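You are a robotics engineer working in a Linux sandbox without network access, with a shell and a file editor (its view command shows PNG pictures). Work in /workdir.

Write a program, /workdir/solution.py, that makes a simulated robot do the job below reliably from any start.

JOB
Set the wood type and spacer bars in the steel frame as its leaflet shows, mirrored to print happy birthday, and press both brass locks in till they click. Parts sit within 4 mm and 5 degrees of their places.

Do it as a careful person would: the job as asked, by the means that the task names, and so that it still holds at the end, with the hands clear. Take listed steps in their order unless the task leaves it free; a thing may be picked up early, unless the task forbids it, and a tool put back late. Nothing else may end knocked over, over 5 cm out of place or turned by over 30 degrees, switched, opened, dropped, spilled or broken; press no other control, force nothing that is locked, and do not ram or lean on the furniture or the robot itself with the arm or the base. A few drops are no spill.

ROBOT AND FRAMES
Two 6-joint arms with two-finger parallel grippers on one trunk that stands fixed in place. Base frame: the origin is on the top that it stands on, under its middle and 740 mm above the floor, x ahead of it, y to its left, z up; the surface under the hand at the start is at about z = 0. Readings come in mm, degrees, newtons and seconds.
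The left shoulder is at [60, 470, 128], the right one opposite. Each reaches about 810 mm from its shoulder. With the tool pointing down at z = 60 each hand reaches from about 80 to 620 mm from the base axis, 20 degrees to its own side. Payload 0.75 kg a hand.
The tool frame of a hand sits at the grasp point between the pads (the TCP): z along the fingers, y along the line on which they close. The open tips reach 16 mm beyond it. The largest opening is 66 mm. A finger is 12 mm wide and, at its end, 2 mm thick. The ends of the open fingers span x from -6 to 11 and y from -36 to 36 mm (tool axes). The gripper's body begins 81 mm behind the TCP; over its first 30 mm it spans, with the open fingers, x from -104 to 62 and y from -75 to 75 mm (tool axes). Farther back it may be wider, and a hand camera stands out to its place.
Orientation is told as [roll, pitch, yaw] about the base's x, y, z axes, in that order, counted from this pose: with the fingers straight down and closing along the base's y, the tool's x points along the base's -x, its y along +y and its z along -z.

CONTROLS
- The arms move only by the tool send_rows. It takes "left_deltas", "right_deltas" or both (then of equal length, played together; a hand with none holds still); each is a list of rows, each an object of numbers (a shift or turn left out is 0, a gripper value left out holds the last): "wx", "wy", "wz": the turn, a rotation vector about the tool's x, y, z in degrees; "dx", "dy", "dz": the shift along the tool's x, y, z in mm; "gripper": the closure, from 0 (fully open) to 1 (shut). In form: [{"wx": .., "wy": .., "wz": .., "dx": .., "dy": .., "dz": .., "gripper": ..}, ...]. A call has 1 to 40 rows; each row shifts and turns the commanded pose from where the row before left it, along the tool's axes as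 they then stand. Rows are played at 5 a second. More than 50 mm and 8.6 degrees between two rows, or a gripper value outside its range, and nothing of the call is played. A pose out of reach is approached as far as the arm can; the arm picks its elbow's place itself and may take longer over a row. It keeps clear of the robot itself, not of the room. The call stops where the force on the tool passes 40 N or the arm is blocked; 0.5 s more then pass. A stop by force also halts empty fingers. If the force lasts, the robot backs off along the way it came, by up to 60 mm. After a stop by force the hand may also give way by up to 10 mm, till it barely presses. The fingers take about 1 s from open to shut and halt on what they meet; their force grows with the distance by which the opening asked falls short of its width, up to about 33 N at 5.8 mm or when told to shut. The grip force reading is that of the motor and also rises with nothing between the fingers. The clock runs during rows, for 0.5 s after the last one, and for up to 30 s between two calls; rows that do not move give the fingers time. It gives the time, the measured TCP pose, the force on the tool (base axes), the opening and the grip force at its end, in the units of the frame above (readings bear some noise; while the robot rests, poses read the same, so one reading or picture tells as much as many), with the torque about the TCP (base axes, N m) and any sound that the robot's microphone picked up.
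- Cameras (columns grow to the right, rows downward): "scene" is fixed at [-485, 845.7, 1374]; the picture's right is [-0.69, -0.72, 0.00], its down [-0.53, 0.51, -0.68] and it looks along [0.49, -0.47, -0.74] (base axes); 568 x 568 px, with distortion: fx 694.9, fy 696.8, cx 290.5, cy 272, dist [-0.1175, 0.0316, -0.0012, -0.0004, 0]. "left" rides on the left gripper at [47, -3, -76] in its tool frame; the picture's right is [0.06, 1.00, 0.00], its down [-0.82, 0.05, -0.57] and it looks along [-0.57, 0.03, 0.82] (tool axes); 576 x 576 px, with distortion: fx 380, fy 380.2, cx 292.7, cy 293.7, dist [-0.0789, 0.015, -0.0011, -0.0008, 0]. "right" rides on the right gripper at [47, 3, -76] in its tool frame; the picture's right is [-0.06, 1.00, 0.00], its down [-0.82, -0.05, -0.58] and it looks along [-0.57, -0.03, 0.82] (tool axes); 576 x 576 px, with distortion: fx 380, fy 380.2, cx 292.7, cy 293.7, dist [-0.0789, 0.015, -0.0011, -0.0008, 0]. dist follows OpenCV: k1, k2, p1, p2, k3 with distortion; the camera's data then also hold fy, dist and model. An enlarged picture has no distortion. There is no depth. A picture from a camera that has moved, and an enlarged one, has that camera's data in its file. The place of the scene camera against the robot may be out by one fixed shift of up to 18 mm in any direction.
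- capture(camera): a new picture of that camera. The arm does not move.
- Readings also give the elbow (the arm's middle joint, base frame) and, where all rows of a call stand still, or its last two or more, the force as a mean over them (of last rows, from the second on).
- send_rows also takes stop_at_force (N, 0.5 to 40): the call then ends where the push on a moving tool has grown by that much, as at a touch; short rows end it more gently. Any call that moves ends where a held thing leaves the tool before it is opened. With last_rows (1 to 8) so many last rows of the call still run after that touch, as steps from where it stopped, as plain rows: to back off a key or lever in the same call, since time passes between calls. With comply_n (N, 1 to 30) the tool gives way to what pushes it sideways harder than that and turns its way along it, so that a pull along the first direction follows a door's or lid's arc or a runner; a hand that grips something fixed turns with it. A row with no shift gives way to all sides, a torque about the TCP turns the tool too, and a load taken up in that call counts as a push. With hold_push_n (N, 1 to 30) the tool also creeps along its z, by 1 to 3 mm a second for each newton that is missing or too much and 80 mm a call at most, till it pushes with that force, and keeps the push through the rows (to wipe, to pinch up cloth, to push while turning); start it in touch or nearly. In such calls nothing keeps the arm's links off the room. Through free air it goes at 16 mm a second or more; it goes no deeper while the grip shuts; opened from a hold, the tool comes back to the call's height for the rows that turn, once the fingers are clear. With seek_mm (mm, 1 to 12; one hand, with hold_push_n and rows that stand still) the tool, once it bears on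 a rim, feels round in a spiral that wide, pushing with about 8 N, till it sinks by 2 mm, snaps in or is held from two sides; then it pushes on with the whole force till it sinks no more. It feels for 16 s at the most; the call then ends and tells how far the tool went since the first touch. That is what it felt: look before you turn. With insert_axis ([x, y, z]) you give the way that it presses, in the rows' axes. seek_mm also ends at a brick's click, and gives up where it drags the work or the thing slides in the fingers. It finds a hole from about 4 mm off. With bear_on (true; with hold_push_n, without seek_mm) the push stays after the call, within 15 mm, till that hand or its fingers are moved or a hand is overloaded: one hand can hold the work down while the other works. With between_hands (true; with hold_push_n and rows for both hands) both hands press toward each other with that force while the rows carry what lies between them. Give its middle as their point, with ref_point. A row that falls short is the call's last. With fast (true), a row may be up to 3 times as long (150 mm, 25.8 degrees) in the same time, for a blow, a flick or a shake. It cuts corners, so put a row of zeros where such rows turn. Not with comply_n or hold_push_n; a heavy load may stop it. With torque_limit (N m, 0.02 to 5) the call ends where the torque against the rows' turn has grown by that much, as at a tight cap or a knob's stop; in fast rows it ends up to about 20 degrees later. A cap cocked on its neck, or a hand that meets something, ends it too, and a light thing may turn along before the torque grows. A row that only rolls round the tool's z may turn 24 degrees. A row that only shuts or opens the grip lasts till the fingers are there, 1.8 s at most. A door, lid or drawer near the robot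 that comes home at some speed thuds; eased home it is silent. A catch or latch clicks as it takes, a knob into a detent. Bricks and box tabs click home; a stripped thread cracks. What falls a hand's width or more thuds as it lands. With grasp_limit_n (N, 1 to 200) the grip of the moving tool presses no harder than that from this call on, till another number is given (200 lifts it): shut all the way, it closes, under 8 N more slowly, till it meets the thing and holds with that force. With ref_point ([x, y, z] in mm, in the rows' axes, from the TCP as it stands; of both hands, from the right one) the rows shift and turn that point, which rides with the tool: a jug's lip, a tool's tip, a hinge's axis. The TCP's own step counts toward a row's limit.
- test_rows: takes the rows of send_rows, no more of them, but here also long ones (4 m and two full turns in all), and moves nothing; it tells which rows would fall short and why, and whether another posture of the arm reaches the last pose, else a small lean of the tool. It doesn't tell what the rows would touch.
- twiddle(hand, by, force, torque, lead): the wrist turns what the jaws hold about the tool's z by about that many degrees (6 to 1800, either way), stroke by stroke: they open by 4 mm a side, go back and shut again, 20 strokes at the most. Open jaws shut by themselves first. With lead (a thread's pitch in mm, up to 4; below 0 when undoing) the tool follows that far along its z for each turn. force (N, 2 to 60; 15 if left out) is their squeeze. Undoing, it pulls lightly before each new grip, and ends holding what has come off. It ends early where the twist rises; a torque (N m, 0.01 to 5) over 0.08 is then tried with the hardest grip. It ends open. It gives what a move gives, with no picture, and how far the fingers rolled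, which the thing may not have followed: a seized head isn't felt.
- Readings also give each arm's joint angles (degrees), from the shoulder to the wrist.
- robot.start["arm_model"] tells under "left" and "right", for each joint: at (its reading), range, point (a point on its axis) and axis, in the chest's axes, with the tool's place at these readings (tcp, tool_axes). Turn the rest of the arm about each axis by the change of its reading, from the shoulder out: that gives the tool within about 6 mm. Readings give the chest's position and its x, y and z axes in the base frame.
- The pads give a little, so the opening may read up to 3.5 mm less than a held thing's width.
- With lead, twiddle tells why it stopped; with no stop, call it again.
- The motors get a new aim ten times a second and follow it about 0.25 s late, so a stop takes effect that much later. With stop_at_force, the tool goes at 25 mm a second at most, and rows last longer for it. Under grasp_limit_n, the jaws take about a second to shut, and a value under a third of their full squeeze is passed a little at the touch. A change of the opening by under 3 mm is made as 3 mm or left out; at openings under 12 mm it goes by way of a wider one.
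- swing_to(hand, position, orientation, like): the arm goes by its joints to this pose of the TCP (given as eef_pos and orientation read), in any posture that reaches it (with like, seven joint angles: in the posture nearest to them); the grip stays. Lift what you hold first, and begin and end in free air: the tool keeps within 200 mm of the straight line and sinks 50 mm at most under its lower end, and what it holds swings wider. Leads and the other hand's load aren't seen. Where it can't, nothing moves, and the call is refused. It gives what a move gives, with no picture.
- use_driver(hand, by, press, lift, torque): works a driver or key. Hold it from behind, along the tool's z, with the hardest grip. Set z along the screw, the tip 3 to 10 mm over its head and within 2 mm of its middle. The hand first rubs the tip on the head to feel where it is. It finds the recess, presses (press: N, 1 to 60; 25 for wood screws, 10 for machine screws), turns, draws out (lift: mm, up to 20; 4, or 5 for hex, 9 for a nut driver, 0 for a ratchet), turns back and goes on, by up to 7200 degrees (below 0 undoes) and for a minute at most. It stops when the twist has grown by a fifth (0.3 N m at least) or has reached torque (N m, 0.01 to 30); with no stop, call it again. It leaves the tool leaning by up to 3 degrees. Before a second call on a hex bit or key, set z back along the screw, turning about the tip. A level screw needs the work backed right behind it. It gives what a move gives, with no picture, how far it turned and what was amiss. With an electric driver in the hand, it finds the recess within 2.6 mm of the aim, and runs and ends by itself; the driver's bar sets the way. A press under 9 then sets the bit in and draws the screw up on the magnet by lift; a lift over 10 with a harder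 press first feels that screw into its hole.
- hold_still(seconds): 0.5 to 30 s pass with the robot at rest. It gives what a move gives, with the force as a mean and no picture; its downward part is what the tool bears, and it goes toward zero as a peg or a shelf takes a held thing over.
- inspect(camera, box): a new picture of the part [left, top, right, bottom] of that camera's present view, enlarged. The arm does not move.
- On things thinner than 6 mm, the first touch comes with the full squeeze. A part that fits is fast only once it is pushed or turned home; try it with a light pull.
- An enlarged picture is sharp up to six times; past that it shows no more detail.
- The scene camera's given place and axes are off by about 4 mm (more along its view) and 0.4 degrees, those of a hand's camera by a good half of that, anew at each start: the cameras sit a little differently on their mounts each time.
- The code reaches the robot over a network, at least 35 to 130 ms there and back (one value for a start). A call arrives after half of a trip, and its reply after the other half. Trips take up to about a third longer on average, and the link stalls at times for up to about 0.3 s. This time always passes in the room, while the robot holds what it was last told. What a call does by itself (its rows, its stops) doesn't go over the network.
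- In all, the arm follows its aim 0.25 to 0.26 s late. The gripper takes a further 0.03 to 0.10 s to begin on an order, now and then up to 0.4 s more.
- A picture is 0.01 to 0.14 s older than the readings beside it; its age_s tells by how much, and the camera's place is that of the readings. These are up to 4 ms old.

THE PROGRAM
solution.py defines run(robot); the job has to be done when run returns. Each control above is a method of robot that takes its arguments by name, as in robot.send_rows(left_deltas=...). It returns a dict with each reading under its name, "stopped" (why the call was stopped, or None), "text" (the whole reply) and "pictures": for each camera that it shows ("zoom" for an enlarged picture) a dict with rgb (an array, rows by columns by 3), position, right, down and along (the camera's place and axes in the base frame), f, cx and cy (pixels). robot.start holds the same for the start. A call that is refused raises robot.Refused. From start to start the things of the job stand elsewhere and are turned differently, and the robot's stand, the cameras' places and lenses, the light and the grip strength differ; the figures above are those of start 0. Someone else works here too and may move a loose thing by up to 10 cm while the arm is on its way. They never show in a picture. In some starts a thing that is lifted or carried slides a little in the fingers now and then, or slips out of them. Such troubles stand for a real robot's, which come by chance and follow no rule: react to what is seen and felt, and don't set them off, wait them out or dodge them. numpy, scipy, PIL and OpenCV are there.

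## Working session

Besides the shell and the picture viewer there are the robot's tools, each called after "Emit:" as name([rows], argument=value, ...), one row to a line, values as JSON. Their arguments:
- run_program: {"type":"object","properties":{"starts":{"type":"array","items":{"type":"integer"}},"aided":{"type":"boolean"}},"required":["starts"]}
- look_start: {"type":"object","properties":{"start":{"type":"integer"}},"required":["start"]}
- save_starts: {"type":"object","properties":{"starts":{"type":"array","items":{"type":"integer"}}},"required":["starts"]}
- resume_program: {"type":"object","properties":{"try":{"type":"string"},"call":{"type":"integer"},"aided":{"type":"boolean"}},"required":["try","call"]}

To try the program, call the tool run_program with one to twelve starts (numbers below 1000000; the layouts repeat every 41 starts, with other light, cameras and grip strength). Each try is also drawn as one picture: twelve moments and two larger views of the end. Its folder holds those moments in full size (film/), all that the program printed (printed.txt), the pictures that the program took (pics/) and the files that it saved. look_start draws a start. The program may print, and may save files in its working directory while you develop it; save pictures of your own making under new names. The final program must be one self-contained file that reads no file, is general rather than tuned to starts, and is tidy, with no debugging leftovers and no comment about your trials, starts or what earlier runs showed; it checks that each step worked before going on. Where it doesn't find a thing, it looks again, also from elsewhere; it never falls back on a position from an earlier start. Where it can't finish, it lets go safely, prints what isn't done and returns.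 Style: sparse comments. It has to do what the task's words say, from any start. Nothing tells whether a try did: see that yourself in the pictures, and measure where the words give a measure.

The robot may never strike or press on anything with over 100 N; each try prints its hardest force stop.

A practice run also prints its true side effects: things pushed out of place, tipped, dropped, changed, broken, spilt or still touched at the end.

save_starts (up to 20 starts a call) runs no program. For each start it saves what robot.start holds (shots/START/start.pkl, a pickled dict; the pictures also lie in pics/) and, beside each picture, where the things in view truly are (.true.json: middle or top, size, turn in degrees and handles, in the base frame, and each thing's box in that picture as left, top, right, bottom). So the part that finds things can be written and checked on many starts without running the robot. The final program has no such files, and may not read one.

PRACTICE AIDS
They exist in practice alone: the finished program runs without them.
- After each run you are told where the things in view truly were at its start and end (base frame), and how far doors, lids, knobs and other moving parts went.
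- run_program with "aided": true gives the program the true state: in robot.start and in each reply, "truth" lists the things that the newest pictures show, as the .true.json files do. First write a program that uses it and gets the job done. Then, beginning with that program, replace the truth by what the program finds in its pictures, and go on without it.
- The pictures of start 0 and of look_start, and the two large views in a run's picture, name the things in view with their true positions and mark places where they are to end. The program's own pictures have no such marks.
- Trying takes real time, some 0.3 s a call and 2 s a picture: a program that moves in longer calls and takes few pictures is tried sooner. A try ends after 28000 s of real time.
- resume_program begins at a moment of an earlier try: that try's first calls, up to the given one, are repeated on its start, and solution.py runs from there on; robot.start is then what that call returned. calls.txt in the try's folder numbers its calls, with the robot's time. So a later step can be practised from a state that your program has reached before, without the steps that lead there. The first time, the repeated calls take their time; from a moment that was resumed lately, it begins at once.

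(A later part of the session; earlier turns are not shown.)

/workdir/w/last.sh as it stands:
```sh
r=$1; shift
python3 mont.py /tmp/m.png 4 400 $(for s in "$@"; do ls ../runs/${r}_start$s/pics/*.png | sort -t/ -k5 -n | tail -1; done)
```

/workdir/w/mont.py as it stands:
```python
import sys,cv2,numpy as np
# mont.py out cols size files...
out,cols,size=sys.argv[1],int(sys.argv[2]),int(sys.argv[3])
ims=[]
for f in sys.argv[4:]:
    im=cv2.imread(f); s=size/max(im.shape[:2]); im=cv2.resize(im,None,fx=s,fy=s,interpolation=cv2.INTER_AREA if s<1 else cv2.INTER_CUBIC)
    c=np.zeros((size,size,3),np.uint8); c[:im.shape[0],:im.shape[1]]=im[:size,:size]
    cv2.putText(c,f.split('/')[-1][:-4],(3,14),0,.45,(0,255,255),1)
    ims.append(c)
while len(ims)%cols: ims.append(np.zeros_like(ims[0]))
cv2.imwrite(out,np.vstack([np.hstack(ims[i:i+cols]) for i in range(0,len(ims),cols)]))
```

Emit:
run_program(starts=[60,86,88,90,92,94,97,99,106,109,110,165])

```text
start 60: the program ran to its end; ended at 1482 s after 610 calls; force stops 0; side effects: none; picture: runs/041_start60/film.png
truly, at the start (base frame, mm): steel type frame middle [325.0, -50.0, 17.0], turned -90.0 degrees; flower block middle [406.0, 91.0, 21.0], turned -56.0 degrees; letter h block middle [48.0, -256.0, 12.0], turned -47.0 degrees; letter a block middle [164.0, 305.0, 12.0], turned -14.0 degrees; letter p block middle [379.0, -331.0, 21.0], turned 16.0 degrees; letter p block middle [97.0, 135.0, 12.0], turned -152.0 degrees; letter y block middle [262.0, -437.0, 21.0], turned -83.0 degrees; flower block middle [463.0, 201.0, 21.0], turned -65.0 degrees; letter i block middle [365.0, 218.0, 21.0], turned -157.0 degrees; letter r block middle [477.0, -197.0, 21.0], turned 3.0 degrees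; letter t block middle [214.0, 149.0, 21.0], turned -5.0 degrees; letter h block middle [522.0, -331.0, 21.0], turned -158.0 degrees; letter d block middle [229.0, 234.0, 21.0], turned -120.0 degrees; letter a block middle [279.0, -362.0, 21.0], turned 33.0 degrees; letter y block middle [489.0, -50.0, 21.0], turned -93.0 degrees; spacer bar middle [475.0, 284.0, 17.0], turned 150.0 degrees
truly, at the end (base frame, mm): steel type frame middle [326.0, -50.0, 17.0], turned -90.0 degrees; flower block middle [358.0, 17.0, 25.0], turned -90.0 degrees; letter h block middle [358.0, -93.0, 25.0], turned -90.0 degrees; letter a block middle [307.0, -2.0, 25.0], turned -90.0 degrees; letter p block middle [358.0, -48.0, 25.0], turned -90.0 degrees; letter p block middle [358.0, -28.0, 25.0], turned -90.0 degrees; letter y block middle [307.0, 21.0, 25.0], turned -90.0 degrees; flower block middle [358.0, -118.0, 25.0], turned -90.0 degrees; letter b block middle [307.0, -122.0, 25.0], turned -90.0 degrees; letter i block middle [307.0, -105.0, 25.0], turned -90.0 degrees; letter r block middle [307.0, -88.0, 25.0], turned -90.0 degrees; letter t block middle [307.0, -68.0, 25.0], turned -90.0 degrees; letter h block middle [307.0, -47.0, 25.0], turned -90.0 degrees; letter d block middle [307.0, -25.0, 25.0], turned -90.0 degrees; letter a block middle [358.0, -70.0, 25.0], turned -90.0 degrees; letter y block middle [358.0, -8.0, 25.0], turned -90.0 degrees
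Trying again: the bar slipped out of the hand
The type is set and both locks have clicked.

start 86: the program ran to its end; ended at 1477 s after 588 calls; force stops 0; side effects: none; picture: runs/041_start86/film.png
truly, at the start (base frame, mm): steel type frame middle [325.0, 0.0, 17.0], turned -90.0 degrees; flower block middle [451.0, 361.0, 21.0], turned -151.0 degrees; letter h block middle [298.0, -211.0, 21.0], turned 39.0 degrees; letter a block middle [261.0, 379.0, 21.0], turned -112.0 degrees; letter p block middle [484.0, -330.0, 21.0], turned -22.0 degrees; letter p block middle [160.0, 356.0, 12.0], turned -144.0 degrees; flower block middle [327.0, 369.0, 21.0], turned -5.0 degrees; letter i block middle [379.0, 384.0, 21.0], turned -156.0 degrees; letter r block middle [510.0, -199.0, 21.0], turned 4.0 degrees; letter t block middle [233.0, 242.0, 21.0], turned -56.0 degrees; letter h block middle [326.0, -391.0, 21.0], turned 132.0 degrees; letter d block middle [226.0, 301.0, 21.0], turned 18.0 degrees; letter a block middle [267.0, -389.0, 21.0], turned 33.0 degrees; letter y block middle [331.0, 243.0, 21.0], turned 10.0 degrees; spacer bar middle [397.0, 240.0, 17.0], turned -90.0 degrees; spacer bar middle [480.0, 173.0, 17.0], turned -108.0 degrees
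truly, at the end (base frame, mm): steel type frame middle [326.0, -1.0, 17.0], turned -90.0 degrees; flower block middle [358.0, -69.0, 25.0], turned -90.0 degrees; letter h block middle [358.0, -43.0, 25.0], turned -90.0 degrees; letter a block middle [358.0, -20.0, 25.0], turned -90.0 degrees; letter p block middle [358.0, 22.0, 25.0], turned -90.0 degrees; letter p block middle [358.0, 2.0, 25.0], turned -90.0 degrees; letter y block middle [308.0, 70.0, 25.0], turned -90.0 degrees; flower block middle [359.0, 66.0, 25.0], turned 90.0 degrees; letter b block middle [307.0, -72.0, 25.0], turned -90.0 degrees; letter i block middle [307.0, -55.0, 25.0], turned -90.0 degrees; letter r block middle [307.0, -39.0, 25.0], turned -90.0 degrees; letter t block middle [307.0, -18.0, 25.0], turned -90.0 degrees; letter h block middle [307.0, 2.0, 25.0], turned 90.0 degrees; letter d block middle [307.0, 25.0, 25.0], turned -90.0 degrees; letter a block middle [307.0, 48.0, 25.0], turned -90.0 degrees; letter y block middle [358.0, 42.0, 25.0], turned -90.0 degrees
Trying again: the H slipped out of the hand
Trying again: the P slipped out of the hand
Trying again: the bar slipped out of the hand
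Trying again: the bar slipped out of the hand
Trying again: the lock slipped out of the hand
The type is set and both locks have clicked.

start 88: the program ran to its end; ended at 1323 s after 525 calls; force stops 0; side effects: none; picture: runs/041_start88/film.png
truly, at the start (base frame, mm): steel type frame middle [325.0, 0.0, 17.0], turned -90.0 degrees; flower block middle [361.0, 355.0, 21.0], turned 139.0 degrees; letter h block middle [195.0, -134.0, 21.0], turned -98.0 degrees; letter a block middle [299.0, 397.0, 21.0], turned 162.0 degrees; letter p block middle [343.0, -232.0, 21.0], turned 32.0 degrees; letter p block middle [141.0, 290.0, 12.0], turned -109.0 degrees; letter y block middle [261.0, -344.0, 21.0], turned -176.0 degrees; flower block middle [528.0, 277.0, 21.0], turned 24.0 degrees; letter b block middle [228.0, -225.0, 21.0], turned 55.0 degrees; letter i block middle [492.0, 116.0, 21.0], turned 24.0 degrees; letter r block middle [351.0, -330.0, 21.0], turned 159.0 degrees; letter t block middle [291.0, 304.0, 21.0], turned -3.0 degrees; letter h block middle [481.0, 6.0, 21.0], turned 52.0 degrees; letter d block middle [30.0, 231.0, 12.0], turned 146.0 degrees; letter a block middle [261.0, -142.0, 21.0], turned -105.0 degrees; letter y block middle [435.0, 370.0, 21.0], turned 118.0 degrees
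truly, at the end (base frame, mm): steel type frame middle [326.0, 0.0, 17.0], turned -90.0 degrees; flower block middle [358.0, 67.0, 25.0], turned -90.0 degrees; letter h block middle [307.0, 2.0, 25.0], turned 90.0 degrees; letter a block middle [358.0, -20.0, 25.0], turned -90.0 degrees; letter p block middle [358.0, 22.0, 25.0], turned -90.0 degrees; letter p block middle [358.0, 2.0, 25.0], turned -90.0 degrees; letter y block middle [307.0, 70.0, 25.0], turned -90.0 degrees; flower block middle [358.0, -68.0, 25.0], turned -90.0 degrees; letter b block middle [307.0, -72.0, 25.0], turned -90.0 degrees; letter i block middle [307.0, -55.0, 25.0], turned -90.0 degrees; letter r block middle [307.0, -39.0, 25.0], turned -90.0 degrees; letter t block middle [307.0, -18.0, 25.0], turned -90.0 degrees; letter h block middle [358.0, -43.0, 25.0], turned -90.0 degrees; letter d block middle [307.0, 25.0, 25.0], turned -90.0 degrees; letter a block middle [307.0, 47.0, 25.0], turned -90.0 degrees; letter y block middle [358.0, 42.0, 25.0], turned -90.0 degrees
Trying again: the Y slipped out of the hand
Trying again: the Y slipped out of the hand
The type is set and both locks have clicked.

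start 90: the program ran to its end; ended at 1264 s after 529 calls; force stops 0; side effects: none; picture: runs/041_start90/film.png
truly, at the start (base frame, mm): steel type frame middle [325.0, 0.0, 17.0], turned -90.0 degrees; flower block middle [481.0, 62.0, 21.0], turned -60.0 degrees; letter h block middle [237.0, -258.0, 21.0], turned 114.0 degrees; letter a block middle [64.0, 207.0, 12.0], turned -153.0 degrees; letter p block middle [482.0, -345.0, 21.0], turned 169.0 degrees; letter p block middle [90.0, 158.0, 12.0], turned -96.0 degrees; letter y block middle [250.0, -373.0, 21.0], turned -6.0 degrees; flower block middle [367.0, 325.0, 21.0], turned 164.0 degrees; letter b block middle [75.0, -113.0, 12.0], turned -140.0 degrees; letter i block middle [470.0, -27.0, 21.0], turned 48.0 degrees; letter r block middle [348.0, -334.0, 21.0], turned 168.0 degrees; letter t block middle [150.0, 261.0, 12.0], turned 27.0 degrees; letter h block middle [449.0, -134.0, 21.0], turned 76.0 degrees; letter d block middle [253.0, 277.0, 21.0], turned -24.0 degrees; letter a block middle [306.0, -366.0, 21.0], turned 5.0 degrees; letter y block middle [369.0, 393.0, 21.0], turned 90.0 degrees
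truly, at the end (base frame, mm): steel type frame middle [326.0, 0.0, 17.0], turned -90.0 degrees; flower block middle [358.0, 67.0, 25.0], turned -90.0 degrees; letter h block middle [307.0, 4.0, 25.0], turned -90.0 degrees; letter a block middle [307.0, 49.0, 25.0], turned -90.0 degrees; letter p block middle [358.0, 2.0, 25.0], turned -90.0 degrees; letter p block middle [358.0, 22.0, 25.0], turned -90.0 degrees; letter y block middle [307.0, 72.0, 25.0], turned -90.0 degrees; flower block middle [358.0, -68.0, 25.0], turned -90.0 degrees; letter b block middle [307.0, -71.0, 25.0], turned -90.0 degrees; letter i block middle [307.0, -55.0, 25.0], turned -90.0 degrees; letter r block middle [307.0, -38.0, 25.0], turned -90.0 degrees; letter t block middle [307.0, -17.0, 25.0], turned -90.0 degrees; letter h block middle [358.0, -42.0, 25.0], turned -90.0 degrees; letter d block middle [307.0, 27.0, 25.0], turned -90.0 degrees; letter a block middle [358.0, -19.0, 25.0], turned -90.0 degrees; letter y block middle [358.0, 43.0, 25.0], turned -90.0 degrees
The type is set and both locks have clicked.

start 92: the program ran to its end; ended at 1334 s after 544 calls; force stops 0; side effects: none; picture: runs/041_start92/film.png
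truly, at the start (base frame, mm): steel type frame middle [325.0, 0.0, 17.0], turned -90.0 degrees; flower block middle [348.0, 202.0, 21.0], turned 42.0 degrees; letter h block middle [179.0, -141.0, 17.0], turned 86.0 degrees; letter a block middle [304.0, 277.0, 21.0], turned -176.0 degrees; letter p block middle [451.0, -167.0, 21.0], turned -85.0 degrees; letter p block middle [148.0, 161.0, 12.0], turned -90.0 degrees; letter y block middle [254.0, -135.0, 21.0], turned 102.0 degrees; flower block middle [315.0, 365.0, 21.0], turned 169.0 degrees; letter b block middle [181.0, -87.0, 17.0], turned 109.0 degrees; letter i block middle [353.0, 284.0, 21.0], turned 161.0 degrees; letter r block middle [366.0, -242.0, 21.0], turned 156.0 degrees; letter t block middle [205.0, 245.0, 21.0], turned -94.0 degrees; letter h block middle [461.0, -294.0, 21.0], turned -19.0 degrees; letter d block middle [149.0, 243.0, 12.0], turned -14.0 degrees; letter a block middle [308.0, -318.0, 21.0], turned 65.0 degrees; letter y block middle [439.0, 113.0, 21.0], turned 111.0 degrees
truly, at the end (base frame, mm): steel type frame middle [326.0, -1.0, 17.0], turned -90.0 degrees; flower block middle [358.0, -68.0, 25.0], turned -90.0 degrees; letter h block middle [358.0, -43.0, 25.0], turned 90.0 degrees; letter a block middle [307.0, 47.0, 25.0], turned -90.0 degrees; letter p block middle [358.0, 2.0, 25.0], turned -90.0 degrees; letter p block middle [358.0, 22.0, 25.0], turned -90.0 degrees; letter y block middle [358.0, 42.0, 25.0], turned -90.0 degrees; flower block middle [358.0, 66.0, 25.0], turned -90.0 degrees; letter b block middle [307.0, -72.0, 25.0], turned -90.0 degrees; letter i block middle [307.0, -56.0, 25.0], turned -90.0 degrees; letter r block middle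 [307.0, -39.0, 25.0], turned -90.0 degrees; letter t block middle [307.0, -19.0, 25.0], turned -90.0 degrees; letter h block middle [307.0, 2.0, 25.0], turned -90.0 degrees; letter d block middle [307.0, 24.0, 25.0], turned -90.0 degrees; letter a block middle [358.0, -20.0, 25.0], turned -90.0 degrees; letter y block middle [307.0, 69.0, 25.0], turned -90.0 degrees
Trying again: the flower slipped out of the hand
The type is set and both locks have clicked.

start 94: the program ran to its end; ended at 1376 s after 561 calls; force stops 0; side effects: none; picture: runs/041_start94/film.png
truly, at the start (base frame, mm): steel type frame middle [325.0, 0.0, 17.0], turned -90.0 degrees; flower block middle [323.0, 288.0, 21.0], turned -118.0 degrees; letter h block middle [179.0, -245.0, 17.0], turned 133.0 degrees; letter p block middle [475.0, -288.0, 21.0], turned -37.0 degrees; letter p block middle [292.0, 410.0, 17.0], turned -2.0 degrees; letter y block middle [240.0, -377.0, 21.0], turned 87.0 degrees; flower block middle [390.0, 367.0, 21.0], turned 37.0 degrees; letter b block middle [181.0, -153.0, 17.0], turned 110.0 degrees; letter i block middle [497.0, 138.0, 21.0], turned -145.0 degrees; letter r block middle [489.0, -104.0, 21.0], turned 23.0 degrees; letter t block middle [223.0, 283.0, 21.0], turned -6.0 degrees; letter h block middle [327.0, -319.0, 21.0], turned -77.0 degrees; letter d block middle [184.0, 357.0, 18.0], turned 89.0 degrees; letter a block middle [301.0, -171.0, 21.0], turned -85.0 degrees; letter y block middle [505.0, 193.0, 21.0], turned -173.0 degrees; spacer bar middle [406.0, 212.0, 17.0], turned -98.0 degrees
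truly, at the end (base frame, mm): steel type frame middle [326.0, 0.0, 17.0], turned -90.0 degrees; flower block middle [358.0, 67.0, 25.0], turned -90.0 degrees; letter h block middle [358.0, -43.0, 25.0], turned 90.0 degrees; letter a block middle [358.0, -20.0, 25.0], turned -90.0 degrees; letter p block middle [358.0, 2.0, 25.0], turned -90.0 degrees; letter p block middle [358.0, 22.0, 25.0], turned -90.0 degrees; letter y block middle [307.0, 70.0, 25.0], turned -90.0 degrees; flower block middle [358.0, -68.0, 25.0], turned 90.0 degrees; letter b block middle [307.0, -72.0, 25.0], turned -90.0 degrees; letter i block middle [307.0, -55.0, 25.0], turned 90.0 degrees; letter r block middle [307.0, -38.0, 25.0], turned -90.0 degrees; letter t block middle [307.0, -18.0, 25.0], turned -90.0 degrees; letter h block middle [307.0, 3.0, 25.0], turned -90.0 degrees; letter d block middle [307.0, 25.0, 25.0], turned -90.0 degrees; letter a block middle [307.0, 48.0, 25.0], turned -90.0 degrees; letter y block middle [358.0, 43.0, 25.0], turned -90.0 degrees
The type is set and both locks have clicked.

start 97: the program ran to its end; ended at 1360 s after 548 calls; force stops 0; side effects: none; picture: runs/041_start97/film.png
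truly, at the start (base frame, mm): steel type frame middle [325.0, 0.0, 17.0], turned -90.0 degrees; flower block middle [476.0, -65.0, 21.0], turned -49.0 degrees; letter h block middle [293.0, -151.0, 21.0], turned 64.0 degrees; letter a block middle [311.0, 389.0, 21.0], turned 1.0 degrees; letter p block middle [495.0, -308.0, 21.0], turned 33.0 degrees; letter y block middle [249.0, -298.0, 21.0], turned -4.0 degrees; flower block middle [527.0, 291.0, 21.0], turned -18.0 degrees; letter b block middle [304.0, -330.0, 21.0], turned -104.0 degrees; letter i block middle [405.0, 361.0, 21.0], turned -164.0 degrees; letter r block middle [475.0, -115.0, 21.0], turned 102.0 degrees; letter t block middle [114.0, 239.0, 12.0], turned -88.0 degrees; letter h block middle [468.0, 99.0, 21.0], turned -167.0 degrees; letter d block middle [239.0, 266.0, 21.0], turned 81.0 degrees; letter a block middle [254.0, -202.0, 21.0], turned 146.0 degrees; letter y block middle [322.0, 271.0, 21.0], turned -89.0 degrees; spacer bar middle [400.0, 201.0, 17.0], turned 100.0 degrees
truly, at the end (base frame, mm): steel type frame middle [326.0, -1.0, 17.0], turned -90.0 degrees; flower block middle [358.0, -68.0, 25.0], turned -90.0 degrees; letter h block middle [307.0, 2.0, 25.0], turned -90.0 degrees; letter a block middle [358.0, -20.0, 25.0], turned -90.0 degrees; letter p block middle [358.0, 2.0, 25.0], turned -90.0 degrees; letter p block middle [358.0, 22.0, 25.0], turned -90.0 degrees; letter y block middle [358.0, 42.0, 25.0], turned -90.0 degrees; flower block middle [358.0, 66.0, 25.0], turned 90.0 degrees; letter b block middle [307.0, -72.0, 25.0], turned -90.0 degrees; letter i block middle [307.0, -56.0, 25.0], turned -90.0 degrees; letter r block middle [307.0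, -39.0, 25.0], turned -90.0 degrees; letter t block middle [307.0, -18.0, 25.0], turned -90.0 degrees; letter h block middle [358.0, -43.0, 25.0], turned 90.0 degrees; letter d block middle [307.0, 25.0, 25.0], turned -90.0 degrees; letter a block middle [307.0, 47.0, 25.0], turned -90.0 degrees; letter y block middle [307.0, 70.0, 25.0], turned -90.0 degrees
The type is set and both locks have clicked.

start 99: the program ran to its end; ended at 1302 s after 541 calls; force stops 0; side effects: none; picture: runs/041_start99/film.png
truly, at the start (base frame, mm): steel type frame middle [325.0, 0.0, 17.0], turned -90.0 degrees; flower block middle [402.0, 180.0, 21.0], turned -140.0 degrees; letter h block middle [299.0, -309.0, 21.0], turned -134.0 degrees; letter a block middle [214.0, 282.0, 21.0], turned 149.0 degrees; letter p block middle [372.0, -171.0, 21.0], turned 122.0 degrees; letter p block middle [152.0, 283.0, 12.0], turned -65.0 degrees; letter y block middle [83.0, -151.0, 12.0], turned -84.0 degrees; flower block middle [501.0, 169.0, 21.0], turned -97.0 degrees; letter b block middle [240.0, -182.0, 21.0], turned 98.0 degrees; letter i block middle [363.0, 123.0, 21.0], turned -69.0 degrees; letter r block middle [370.0, -317.0, 21.0], turned 40.0 degrees; letter t block middle [83.0, -88.0, 12.0], turned -143.0 degrees; letter h block middle [410.0, -388.0, 21.0], turned 119.0 degrees; letter a block middle [231.0, -289.0, 21.0], turned 149.0 degrees; letter y block middle [490.0, 106.0, 21.0], turned -171.0 degrees; spacer bar middle [358.0, 373.0, 17.0], turned 72.0 degrees
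truly, at the end (base frame, mm): steel type frame middle [326.0, 0.0, 17.0], turned -90.0 degrees; flower block middle [358.0, 66.0, 25.0], turned -90.0 degrees; letter h block middle [307.0, 3.0, 25.0], turned 90.0 degrees; letter a block middle [358.0, -20.0, 25.0], turned -90.0 degrees; letter p block middle [358.0, 22.0, 25.0], turned -90.0 degrees; letter p block middle [358.0, 2.0, 25.0], turned -90.0 degrees; letter y block middle [307.0, 71.0, 25.0], turned -90.0 degrees; flower block middle [358.0, -68.0, 25.0], turned 90.0 degrees; letter b block middle [307.0, -71.0, 25.0], turned -90.0 degrees; letter i block middle [307.0, -55.0, 25.0], turned 90.0 degrees; letter r block middle [307.0, -38.0, 25.0], turned -90.0 degrees; letter t block middle [307.0, -18.0, 25.0], turned -90.0 degrees; letter h block middle [358.0, -43.0, 25.0], turned 90.0 degrees; letter d block middle [307.0, 26.0, 25.0], turned -90.0 degrees; letter a block middle [307.0, 49.0, 25.0], turned -90.0 degrees; letter y block middle [358.0, 42.0, 25.0], turned -90.0 degrees
The type is set and both locks have clicked.

start 106: the program ran to its end; ended at 1298 s after 533 calls; force stops 0; side effects: none; picture: runs/041_start106/film.png
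truly, at the start (base frame, mm): steel type frame middle [325.0, 0.0, 17.0], turned -90.0 degrees; flower block middle [464.0, 154.0, 21.0], turned 162.0 degrees; letter h block middle [284.0, -154.0, 21.0], turned 53.0 degrees; letter a block middle [182.0, 213.0, 18.0], turned -138.0 degrees; letter p block middle [408.0, -385.0, 21.0], turned -127.0 degrees; letter p block middle [243.0, 282.0, 21.0], turned 120.0 degrees; letter y block middle [307.0, -287.0, 21.0], turned 118.0 degrees; flower block middle [320.0, 356.0, 21.0], turned 160.0 degrees; letter b block middle [199.0, -240.0, 21.0], turned 128.0 degrees; letter i block middle [428.0, 263.0, 21.0], turned 8.0 degrees; letter r block middle [502.0, -163.0, 21.0], turned 23.0 degrees; letter t block middle [150.0, 342.0, 12.0], turned -114.0 degrees; letter h block middle [510.0, -344.0, 21.0], turned 134.0 degrees; letter d block middle [71.0, 279.0, 12.0], turned 106.0 degrees; letter y block middle [336.0, 159.0, 21.0], turned -129.0 degrees; spacer bar middle [397.0, 240.0, 17.0], turned -90.0 degrees
truly, at the end (base frame, mm): steel type frame middle [326.0, -1.0, 17.0], turned -90.0 degrees; flower block middle [358.0, -69.0, 25.0], turned 90.0 degrees; letter h block middle [307.0, 2.0, 25.0], turned -90.0 degrees; letter a block middle [358.0, -20.0, 25.0], turned -90.0 degrees; letter p block middle [358.0, 1.0, 25.0], turned -90.0 degrees; letter p block middle [358.0, 21.0, 25.0], turned -90.0 degrees; letter y block middle [307.0, 69.0, 25.0], turned -90.0 degrees; flower block middle [358.0, 66.0, 25.0], turned -90.0 degrees; letter b block middle [307.0, -72.0, 25.0], turned -90.0 degrees; letter i block middle [307.0, -56.0, 25.0], turned 90.0 degrees; letter r block middle [307.0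, -39.0, 25.0], turned -90.0 degrees; letter t block middle [307.0, -19.0, 25.0], turned -90.0 degrees; letter h block middle [358.0, -44.0, 25.0], turned 90.0 degrees; letter d block middle [307.0, 24.0, 25.0], turned -90.0 degrees; letter a block middle [307.0, 47.0, 25.0], turned -90.0 degrees; letter y block middle [358.0, 42.0, 25.0], turned -90.0 degrees
Trying again: the H slipped out of the hand
Trying again: the D slipped out of the hand
The type is set and both locks have clicked.

start 109: the program ran to its end; ended at 1368 s after 559 calls; force stops 0; side effects: none; picture: runs/041_start109/film.png
truly, at the start (base frame, mm): steel type frame middle [325.0, 0.0, 17.0], turned -90.0 degrees; flower block middle [408.0, 376.0, 21.0], turned 137.0 degrees; letter a block middle [218.0, 323.0, 21.0], turned -20.0 degrees; letter p block middle [378.0, -287.0, 21.0], turned -89.0 degrees; letter p block middle [115.0, 176.0, 12.0], turned 57.0 degrees; letter y block middle [271.0, -290.0, 21.0], turned 86.0 degrees; flower block middle [317.0, 392.0, 21.0], turned 105.0 degrees; letter b block middle [247.0, -354.0, 21.0], turned -81.0 degrees; letter i block middle [406.0, 239.0, 21.0], turned -160.0 degrees; letter r block middle [516.0, -260.0, 21.0], turned 155.0 degrees; letter t block middle [141.0, -114.0, 12.0], turned 66.0 degrees; letter h block middle [397.0, 135.0, 21.0], turned -166.0 degrees; letter d block middle [263.0, 228.0, 21.0], turned -86.0 degrees; letter a block middle [44.0, -128.0, 12.0], turned 171.0 degrees; letter y block middle [340.0, 209.0, 21.0], turned -163.0 degrees; spacer bar middle [505.0, 222.0, 17.0], turned 83.0 degrees
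truly, at the end (base frame, mm): steel type frame middle [326.0, 0.0, 17.0], turned -90.0 degrees; flower block middle [358.0, -68.0, 25.0], turned -90.0 degrees; letter h block middle [307.0, 4.0, 25.0], turned 90.0 degrees; letter a block middle [358.0, -20.0, 25.0], turned -90.0 degrees; letter p block middle [358.0, 22.0, 25.0], turned -90.0 degrees; letter p block middle [358.0, 2.0, 25.0], turned -90.0 degrees; letter y block middle [307.0, 71.0, 25.0], turned -90.0 degrees; flower block middle [358.0, 67.0, 25.0], turned -90.0 degrees; letter b block middle [307.0, -72.0, 25.0], turned -90.0 degrees; letter i block middle [307.0, -55.0, 25.0], turned -90.0 degrees; letter r block middle [307.0, -37.0, 25.0], turned -90.0 degrees; letter t block middle [307.0, -17.0, 25.0], turned -90.0 degrees; letter h block middle [358.0, -43.0, 25.0], turned 90.0 degrees; letter d block middle [307.0, 26.0, 25.0], turned -90.0 degrees; letter a block middle [307.0, 49.0, 25.0], turned -90.0 degrees; letter y block middle [358.0, 42.0, 25.0], turned -90.0 degrees
The type is set and both locks have clicked.

start 110: the program ran to its end; ended at 1402 s after 800 calls; force stops 0; side effects: none; picture: runs/041_start110/film.png
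truly, at the start (base frame, mm): steel type frame middle [325.0, 0.0, 17.0], turned -90.0 degrees; flower block middle [476.0, 26.0, 21.0], turned 144.0 degrees; letter h block middle [195.0, -115.0, 21.0], turned -23.0 degrees; letter a block middle [206.0, 253.0, 21.0], turned 109.0 degrees; letter p block middle [447.0, -212.0, 21.0], turned -180.0 degrees; letter p block middle [203.0, 316.0, 21.0], turned -42.0 degrees; letter y block middle [218.0, -432.0, 10.0], turned 4.0 degrees; flower block middle [312.0, 258.0, 21.0], turned 93.0 degrees; letter b block middle [223.0, -306.0, 21.0], turned -88.0 degrees; letter i block middle [322.0, 155.0, 21.0], turned -90.0 degrees; letter r block middle [543.0, -273.0, 17.0], turned -67.0 degrees; letter t block middle [118.0, 198.0, 12.0], turned -157.0 degrees; letter h block middle [346.0, -217.0, 21.0], turned 41.0 degrees; letter d block middle [262.0, 409.0, 18.0], turned -178.0 degrees; letter a block middle [202.0, -241.0, 21.0], turned -156.0 degrees; spacer bar middle [389.0, 226.0, 17.0], turned -79.0 degrees
truly, at the end (base frame, mm): steel type frame middle [326.0, 0.0, 17.0], turned -90.0 degrees; flower block middle [358.0, -68.0, 25.0], turned 90.0 degrees; letter h block middle [358.0, -43.0, 25.0], turned -90.0 degrees; letter a block middle [358.0, -20.0, 25.0], turned -90.0 degrees; letter p block middle [358.0, 2.0, 25.0], turned -90.0 degrees; letter p block middle [358.0, 22.0, 25.0], turned -90.0 degrees; letter y block middle [307.0, 71.0, 25.0], turned -90.0 degrees; flower block middle [358.0, 67.0, 25.0], turned -90.0 degrees; letter b block middle [307.0, -71.0, 25.0], turned -90.0 degrees; letter i block middle [307.0, -55.0, 25.0], turned 90.0 degrees; letter r block middle [307.0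, -38.0, 25.0], turned -90.0 degrees; letter t block middle [307.0, -17.0, 25.0], turned -90.0 degrees; letter h block middle [307.0, 4.0, 25.0], turned -90.0 degrees; letter d block middle [307.0, 26.0, 25.0], turned -90.0 degrees; letter a block middle [307.0, 49.0, 25.0], turned -90.0 degrees; letter y block middle [358.0, 43.0, 25.0], turned -90.0 degrees
The type is set and both locks have clicked.

start 165: the program ran to its end; ended at 1573 s after 616 calls; force stops 0; side effects: none; picture: runs/041_start165/film.png
truly, at the start (base frame, mm): steel type frame middle [325.0, 0.0, 17.0], turned -90.0 degrees; flower block middle [495.0, 111.0, 21.0], turned -96.0 degrees; letter h block middle [226.0, -286.0, 21.0], turned 58.0 degrees; letter a block middle [255.0, 411.0, 17.0], turned -177.0 degrees; letter p block middle [444.0, -205.0, 21.0], turned 153.0 degrees; letter p block middle [233.0, 332.0, 21.0], turned 84.0 degrees; letter y block middle [166.0, -175.0, 10.0], turned 174.0 degrees; flower block middle [469.0, 200.0, 21.0], turned 30.0 degrees; letter b block middle [285.0, -256.0, 21.0], turned -129.0 degrees; letter i block middle [502.0, -135.0, 21.0], turned 64.0 degrees; letter r block middle [488.0, -55.0, 21.0], turned 51.0 degrees; letter t block middle [117.0, 185.0, 12.0], turned -66.0 degrees; letter h block middle [439.0, -124.0, 21.0], turned -89.0 degrees; letter d block middle [198.0, 393.0, 21.0], turned 34.0 degrees; letter a block middle [302.0, -313.0, 21.0], turned 102.0 degrees; letter y block middle [344.0, 288.0, 21.0], turned 15.0 degrees
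truly, at the end (base frame, mm): steel type frame middle [326.0, -1.0, 17.0], turned -90.0 degrees; flower block middle [358.0, -68.0, 25.0], turned 90.0 degrees; letter h block middle [307.0, 2.0, 25.0], turned -90.0 degrees; letter a block middle [358.0, -20.0, 25.0], turned -90.0 degrees; letter p block middle [358.0, 22.0, 25.0], turned -90.0 degrees; letter p block middle [358.0, 2.0, 25.0], turned -90.0 degrees; letter y block middle [307.0, 70.0, 25.0], turned -90.0 degrees; flower block middle [358.0, 66.0, 25.0], turned -90.0 degrees; letter b block middle [307.0, -72.0, 25.0], turned -90.0 degrees; letter i block middle [307.0, -56.0, 25.0], turned 90.0 degrees; letter r block middle [307.0, -39.0, 25.0], turned -90.0 degrees; letter t block middle [307.0, -18.0, 25.0], turned -90.0 degrees; letter h block middle [358.0, -43.0, 25.0], turned 90.0 degrees; letter d block middle [307.0, 25.0, 25.0], turned -90.0 degrees; letter a block middle [307.0, 48.0, 25.0], turned -90.0 degrees; letter y block middle [358.0, 42.0, 25.0], turned -90.0 degrees
The type is set and both locks have clicked.
```

```bash
cd /workdir/w; sh last.sh 041 60 86 88 90 92 94 97 99 106 109 110 165; for s in 60 86 88 90 92 94 97 99 106 109 110 165; do d=../runs/041_start$s; cmp -s $d/solution.py ../solution.py && echo -n "same "; echo $s snaps $(grep -ci "snap\|click" $d/calls.txt) thuds $(grep -ci thud $d/calls.txt) slips $(grep -c slipped $d/printed.txt); done; tail -12 ../runs/041_start86/calls.txt | cut -c1-200; ls ../runs/041_start86/film
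```

```text
same 60 snaps 0 thuds 0 slips 1
same 86 snaps 0 thuds 0 slips 5
same 88 snaps 0 thuds 0 slips 2
same 90 snaps 0 thuds 0 slips 0
same 92 snaps 0 thuds 0 slips 1
same 94 snaps 0 thuds 0 slips 0
same 97 snaps 0 thuds 0 slips 0
same 99 snaps 0 thuds 0 slips 0
same 106 snaps 0 thuds 0 slips 2
same 109 snaps 0 thuds 0 slips 0
same 110 snaps 0 thuds 0 slips 0
same 165 snaps 0 thuds 0 slips 0
577 1446.8 s send_rows
578 1449.7 s send_rows
579 1451.5 s send_rows
580 1456.7 s send_rows
581 1460.4 s send_rows
582 1464.0 s send_rows
583 1464.1 s capture
584 1467.0 s send_rows
585 1469.7 s send_rows
586 1474.7 s send_rows
587 1477.2 s send_rows
588 1477.3 s capture
00_0s.png
01_43s.png
02_85s.png
03_169s.png
04_240s.png
05_341s.png
06_535s.png
07_742s.png
08_968s.png
09_1134s.png
10_1329s.png
11_1477s.png
```

View /tmp/m.png

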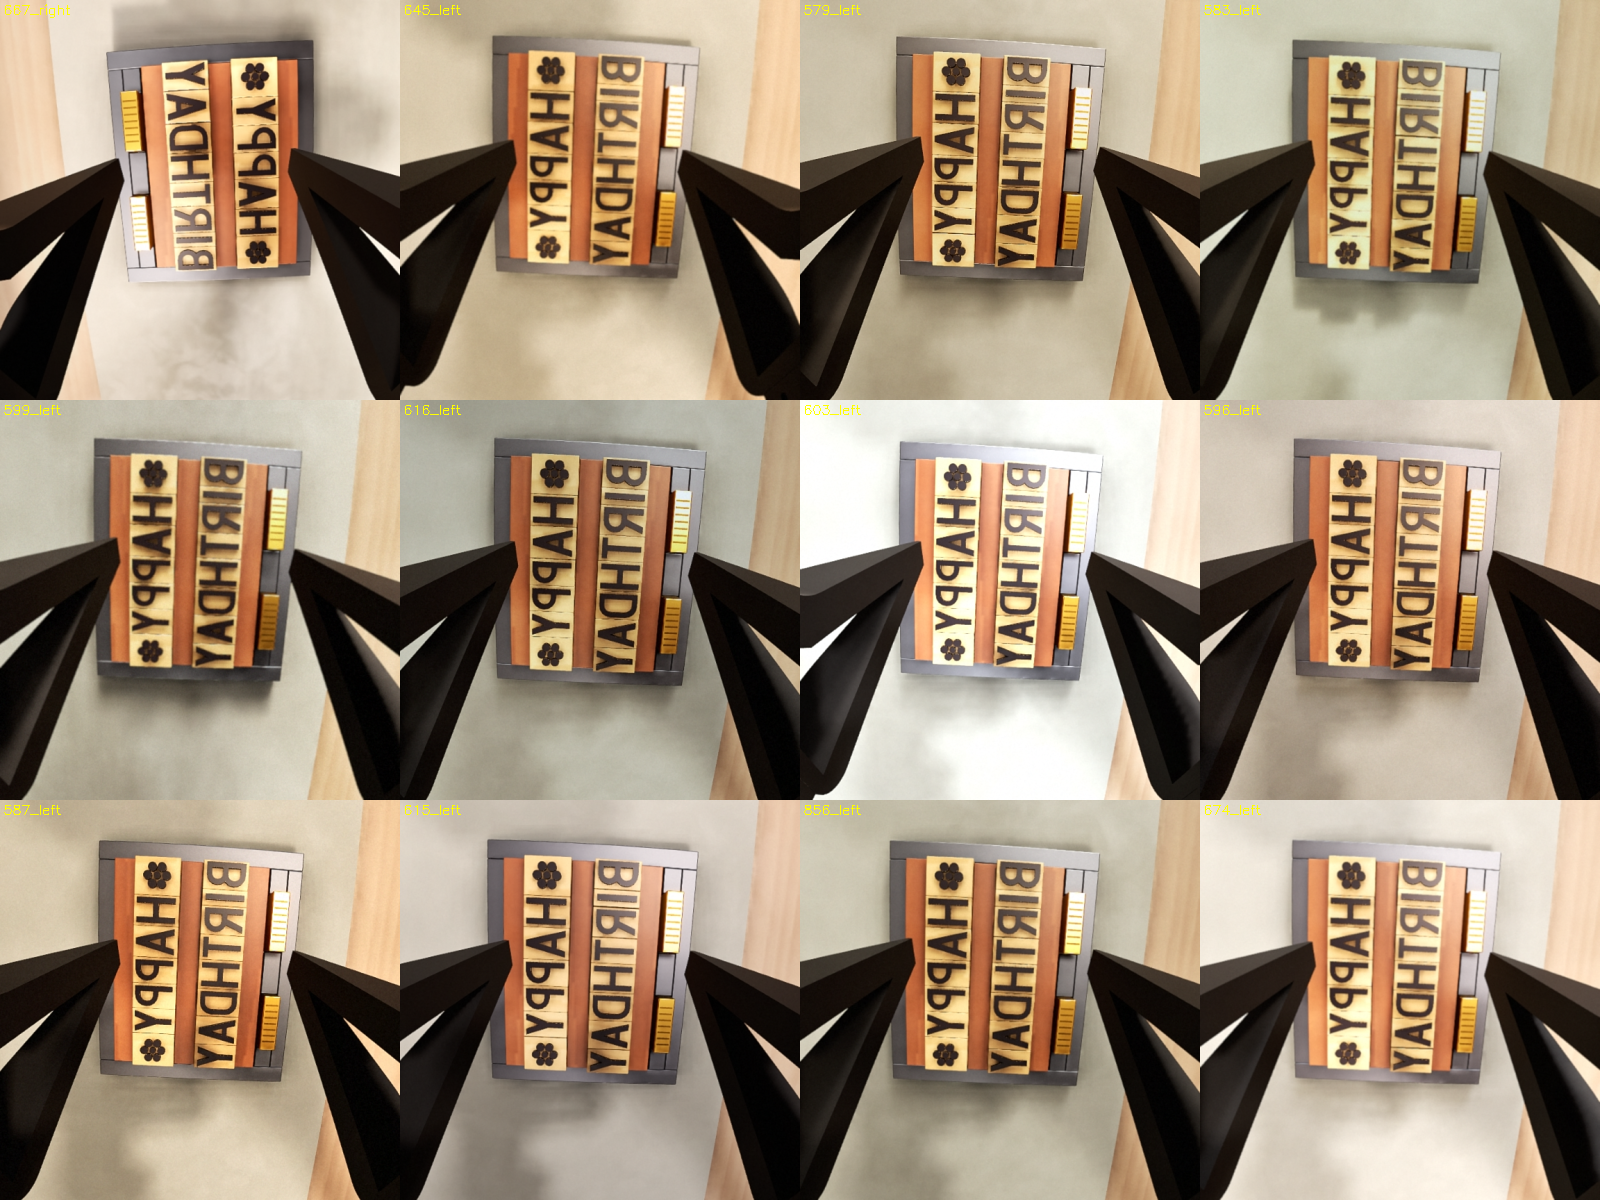

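View /workdir/runs/041_start86/film.png

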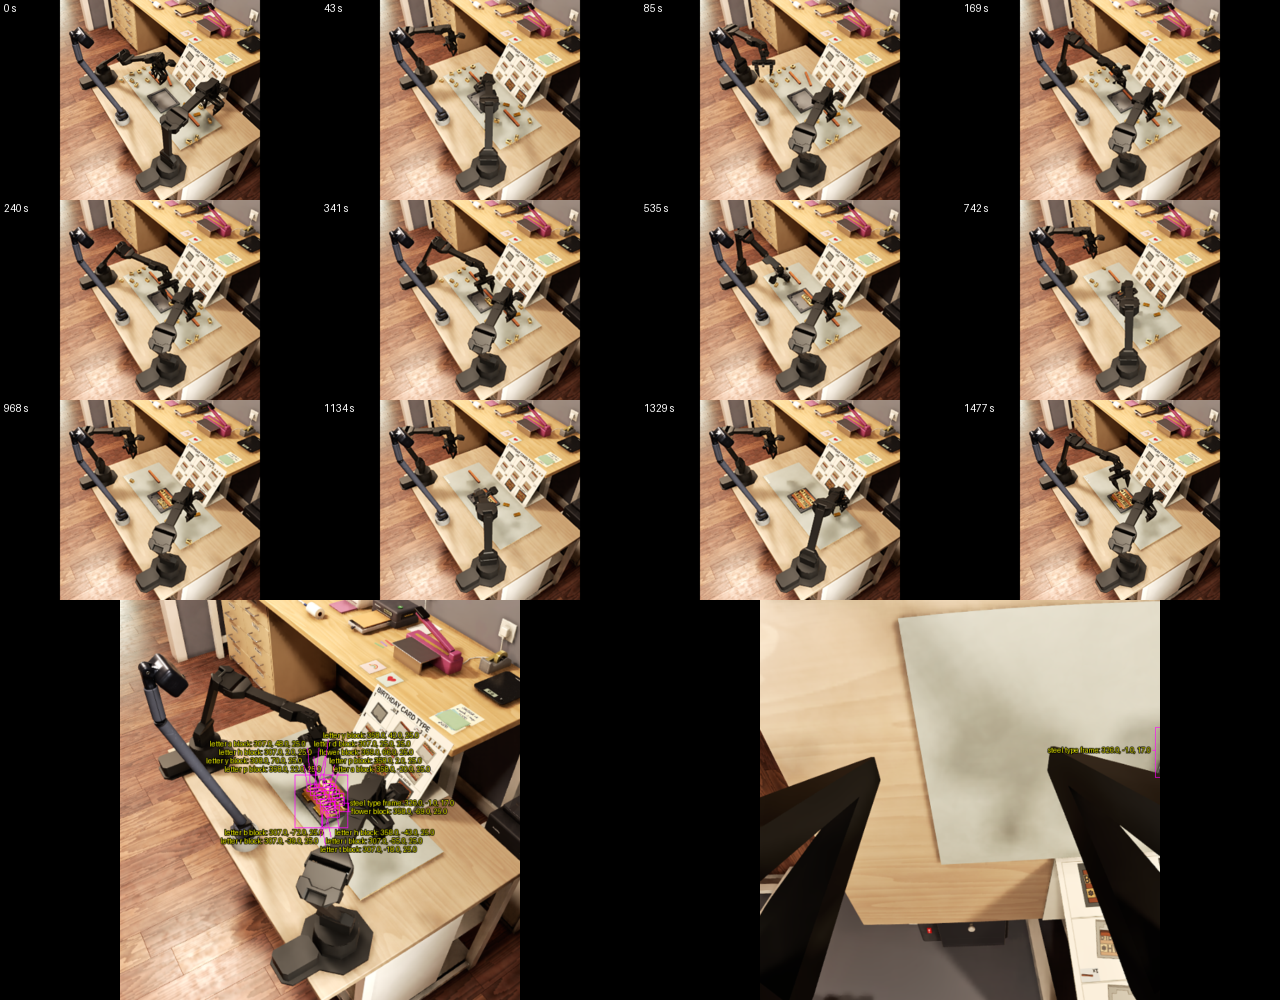

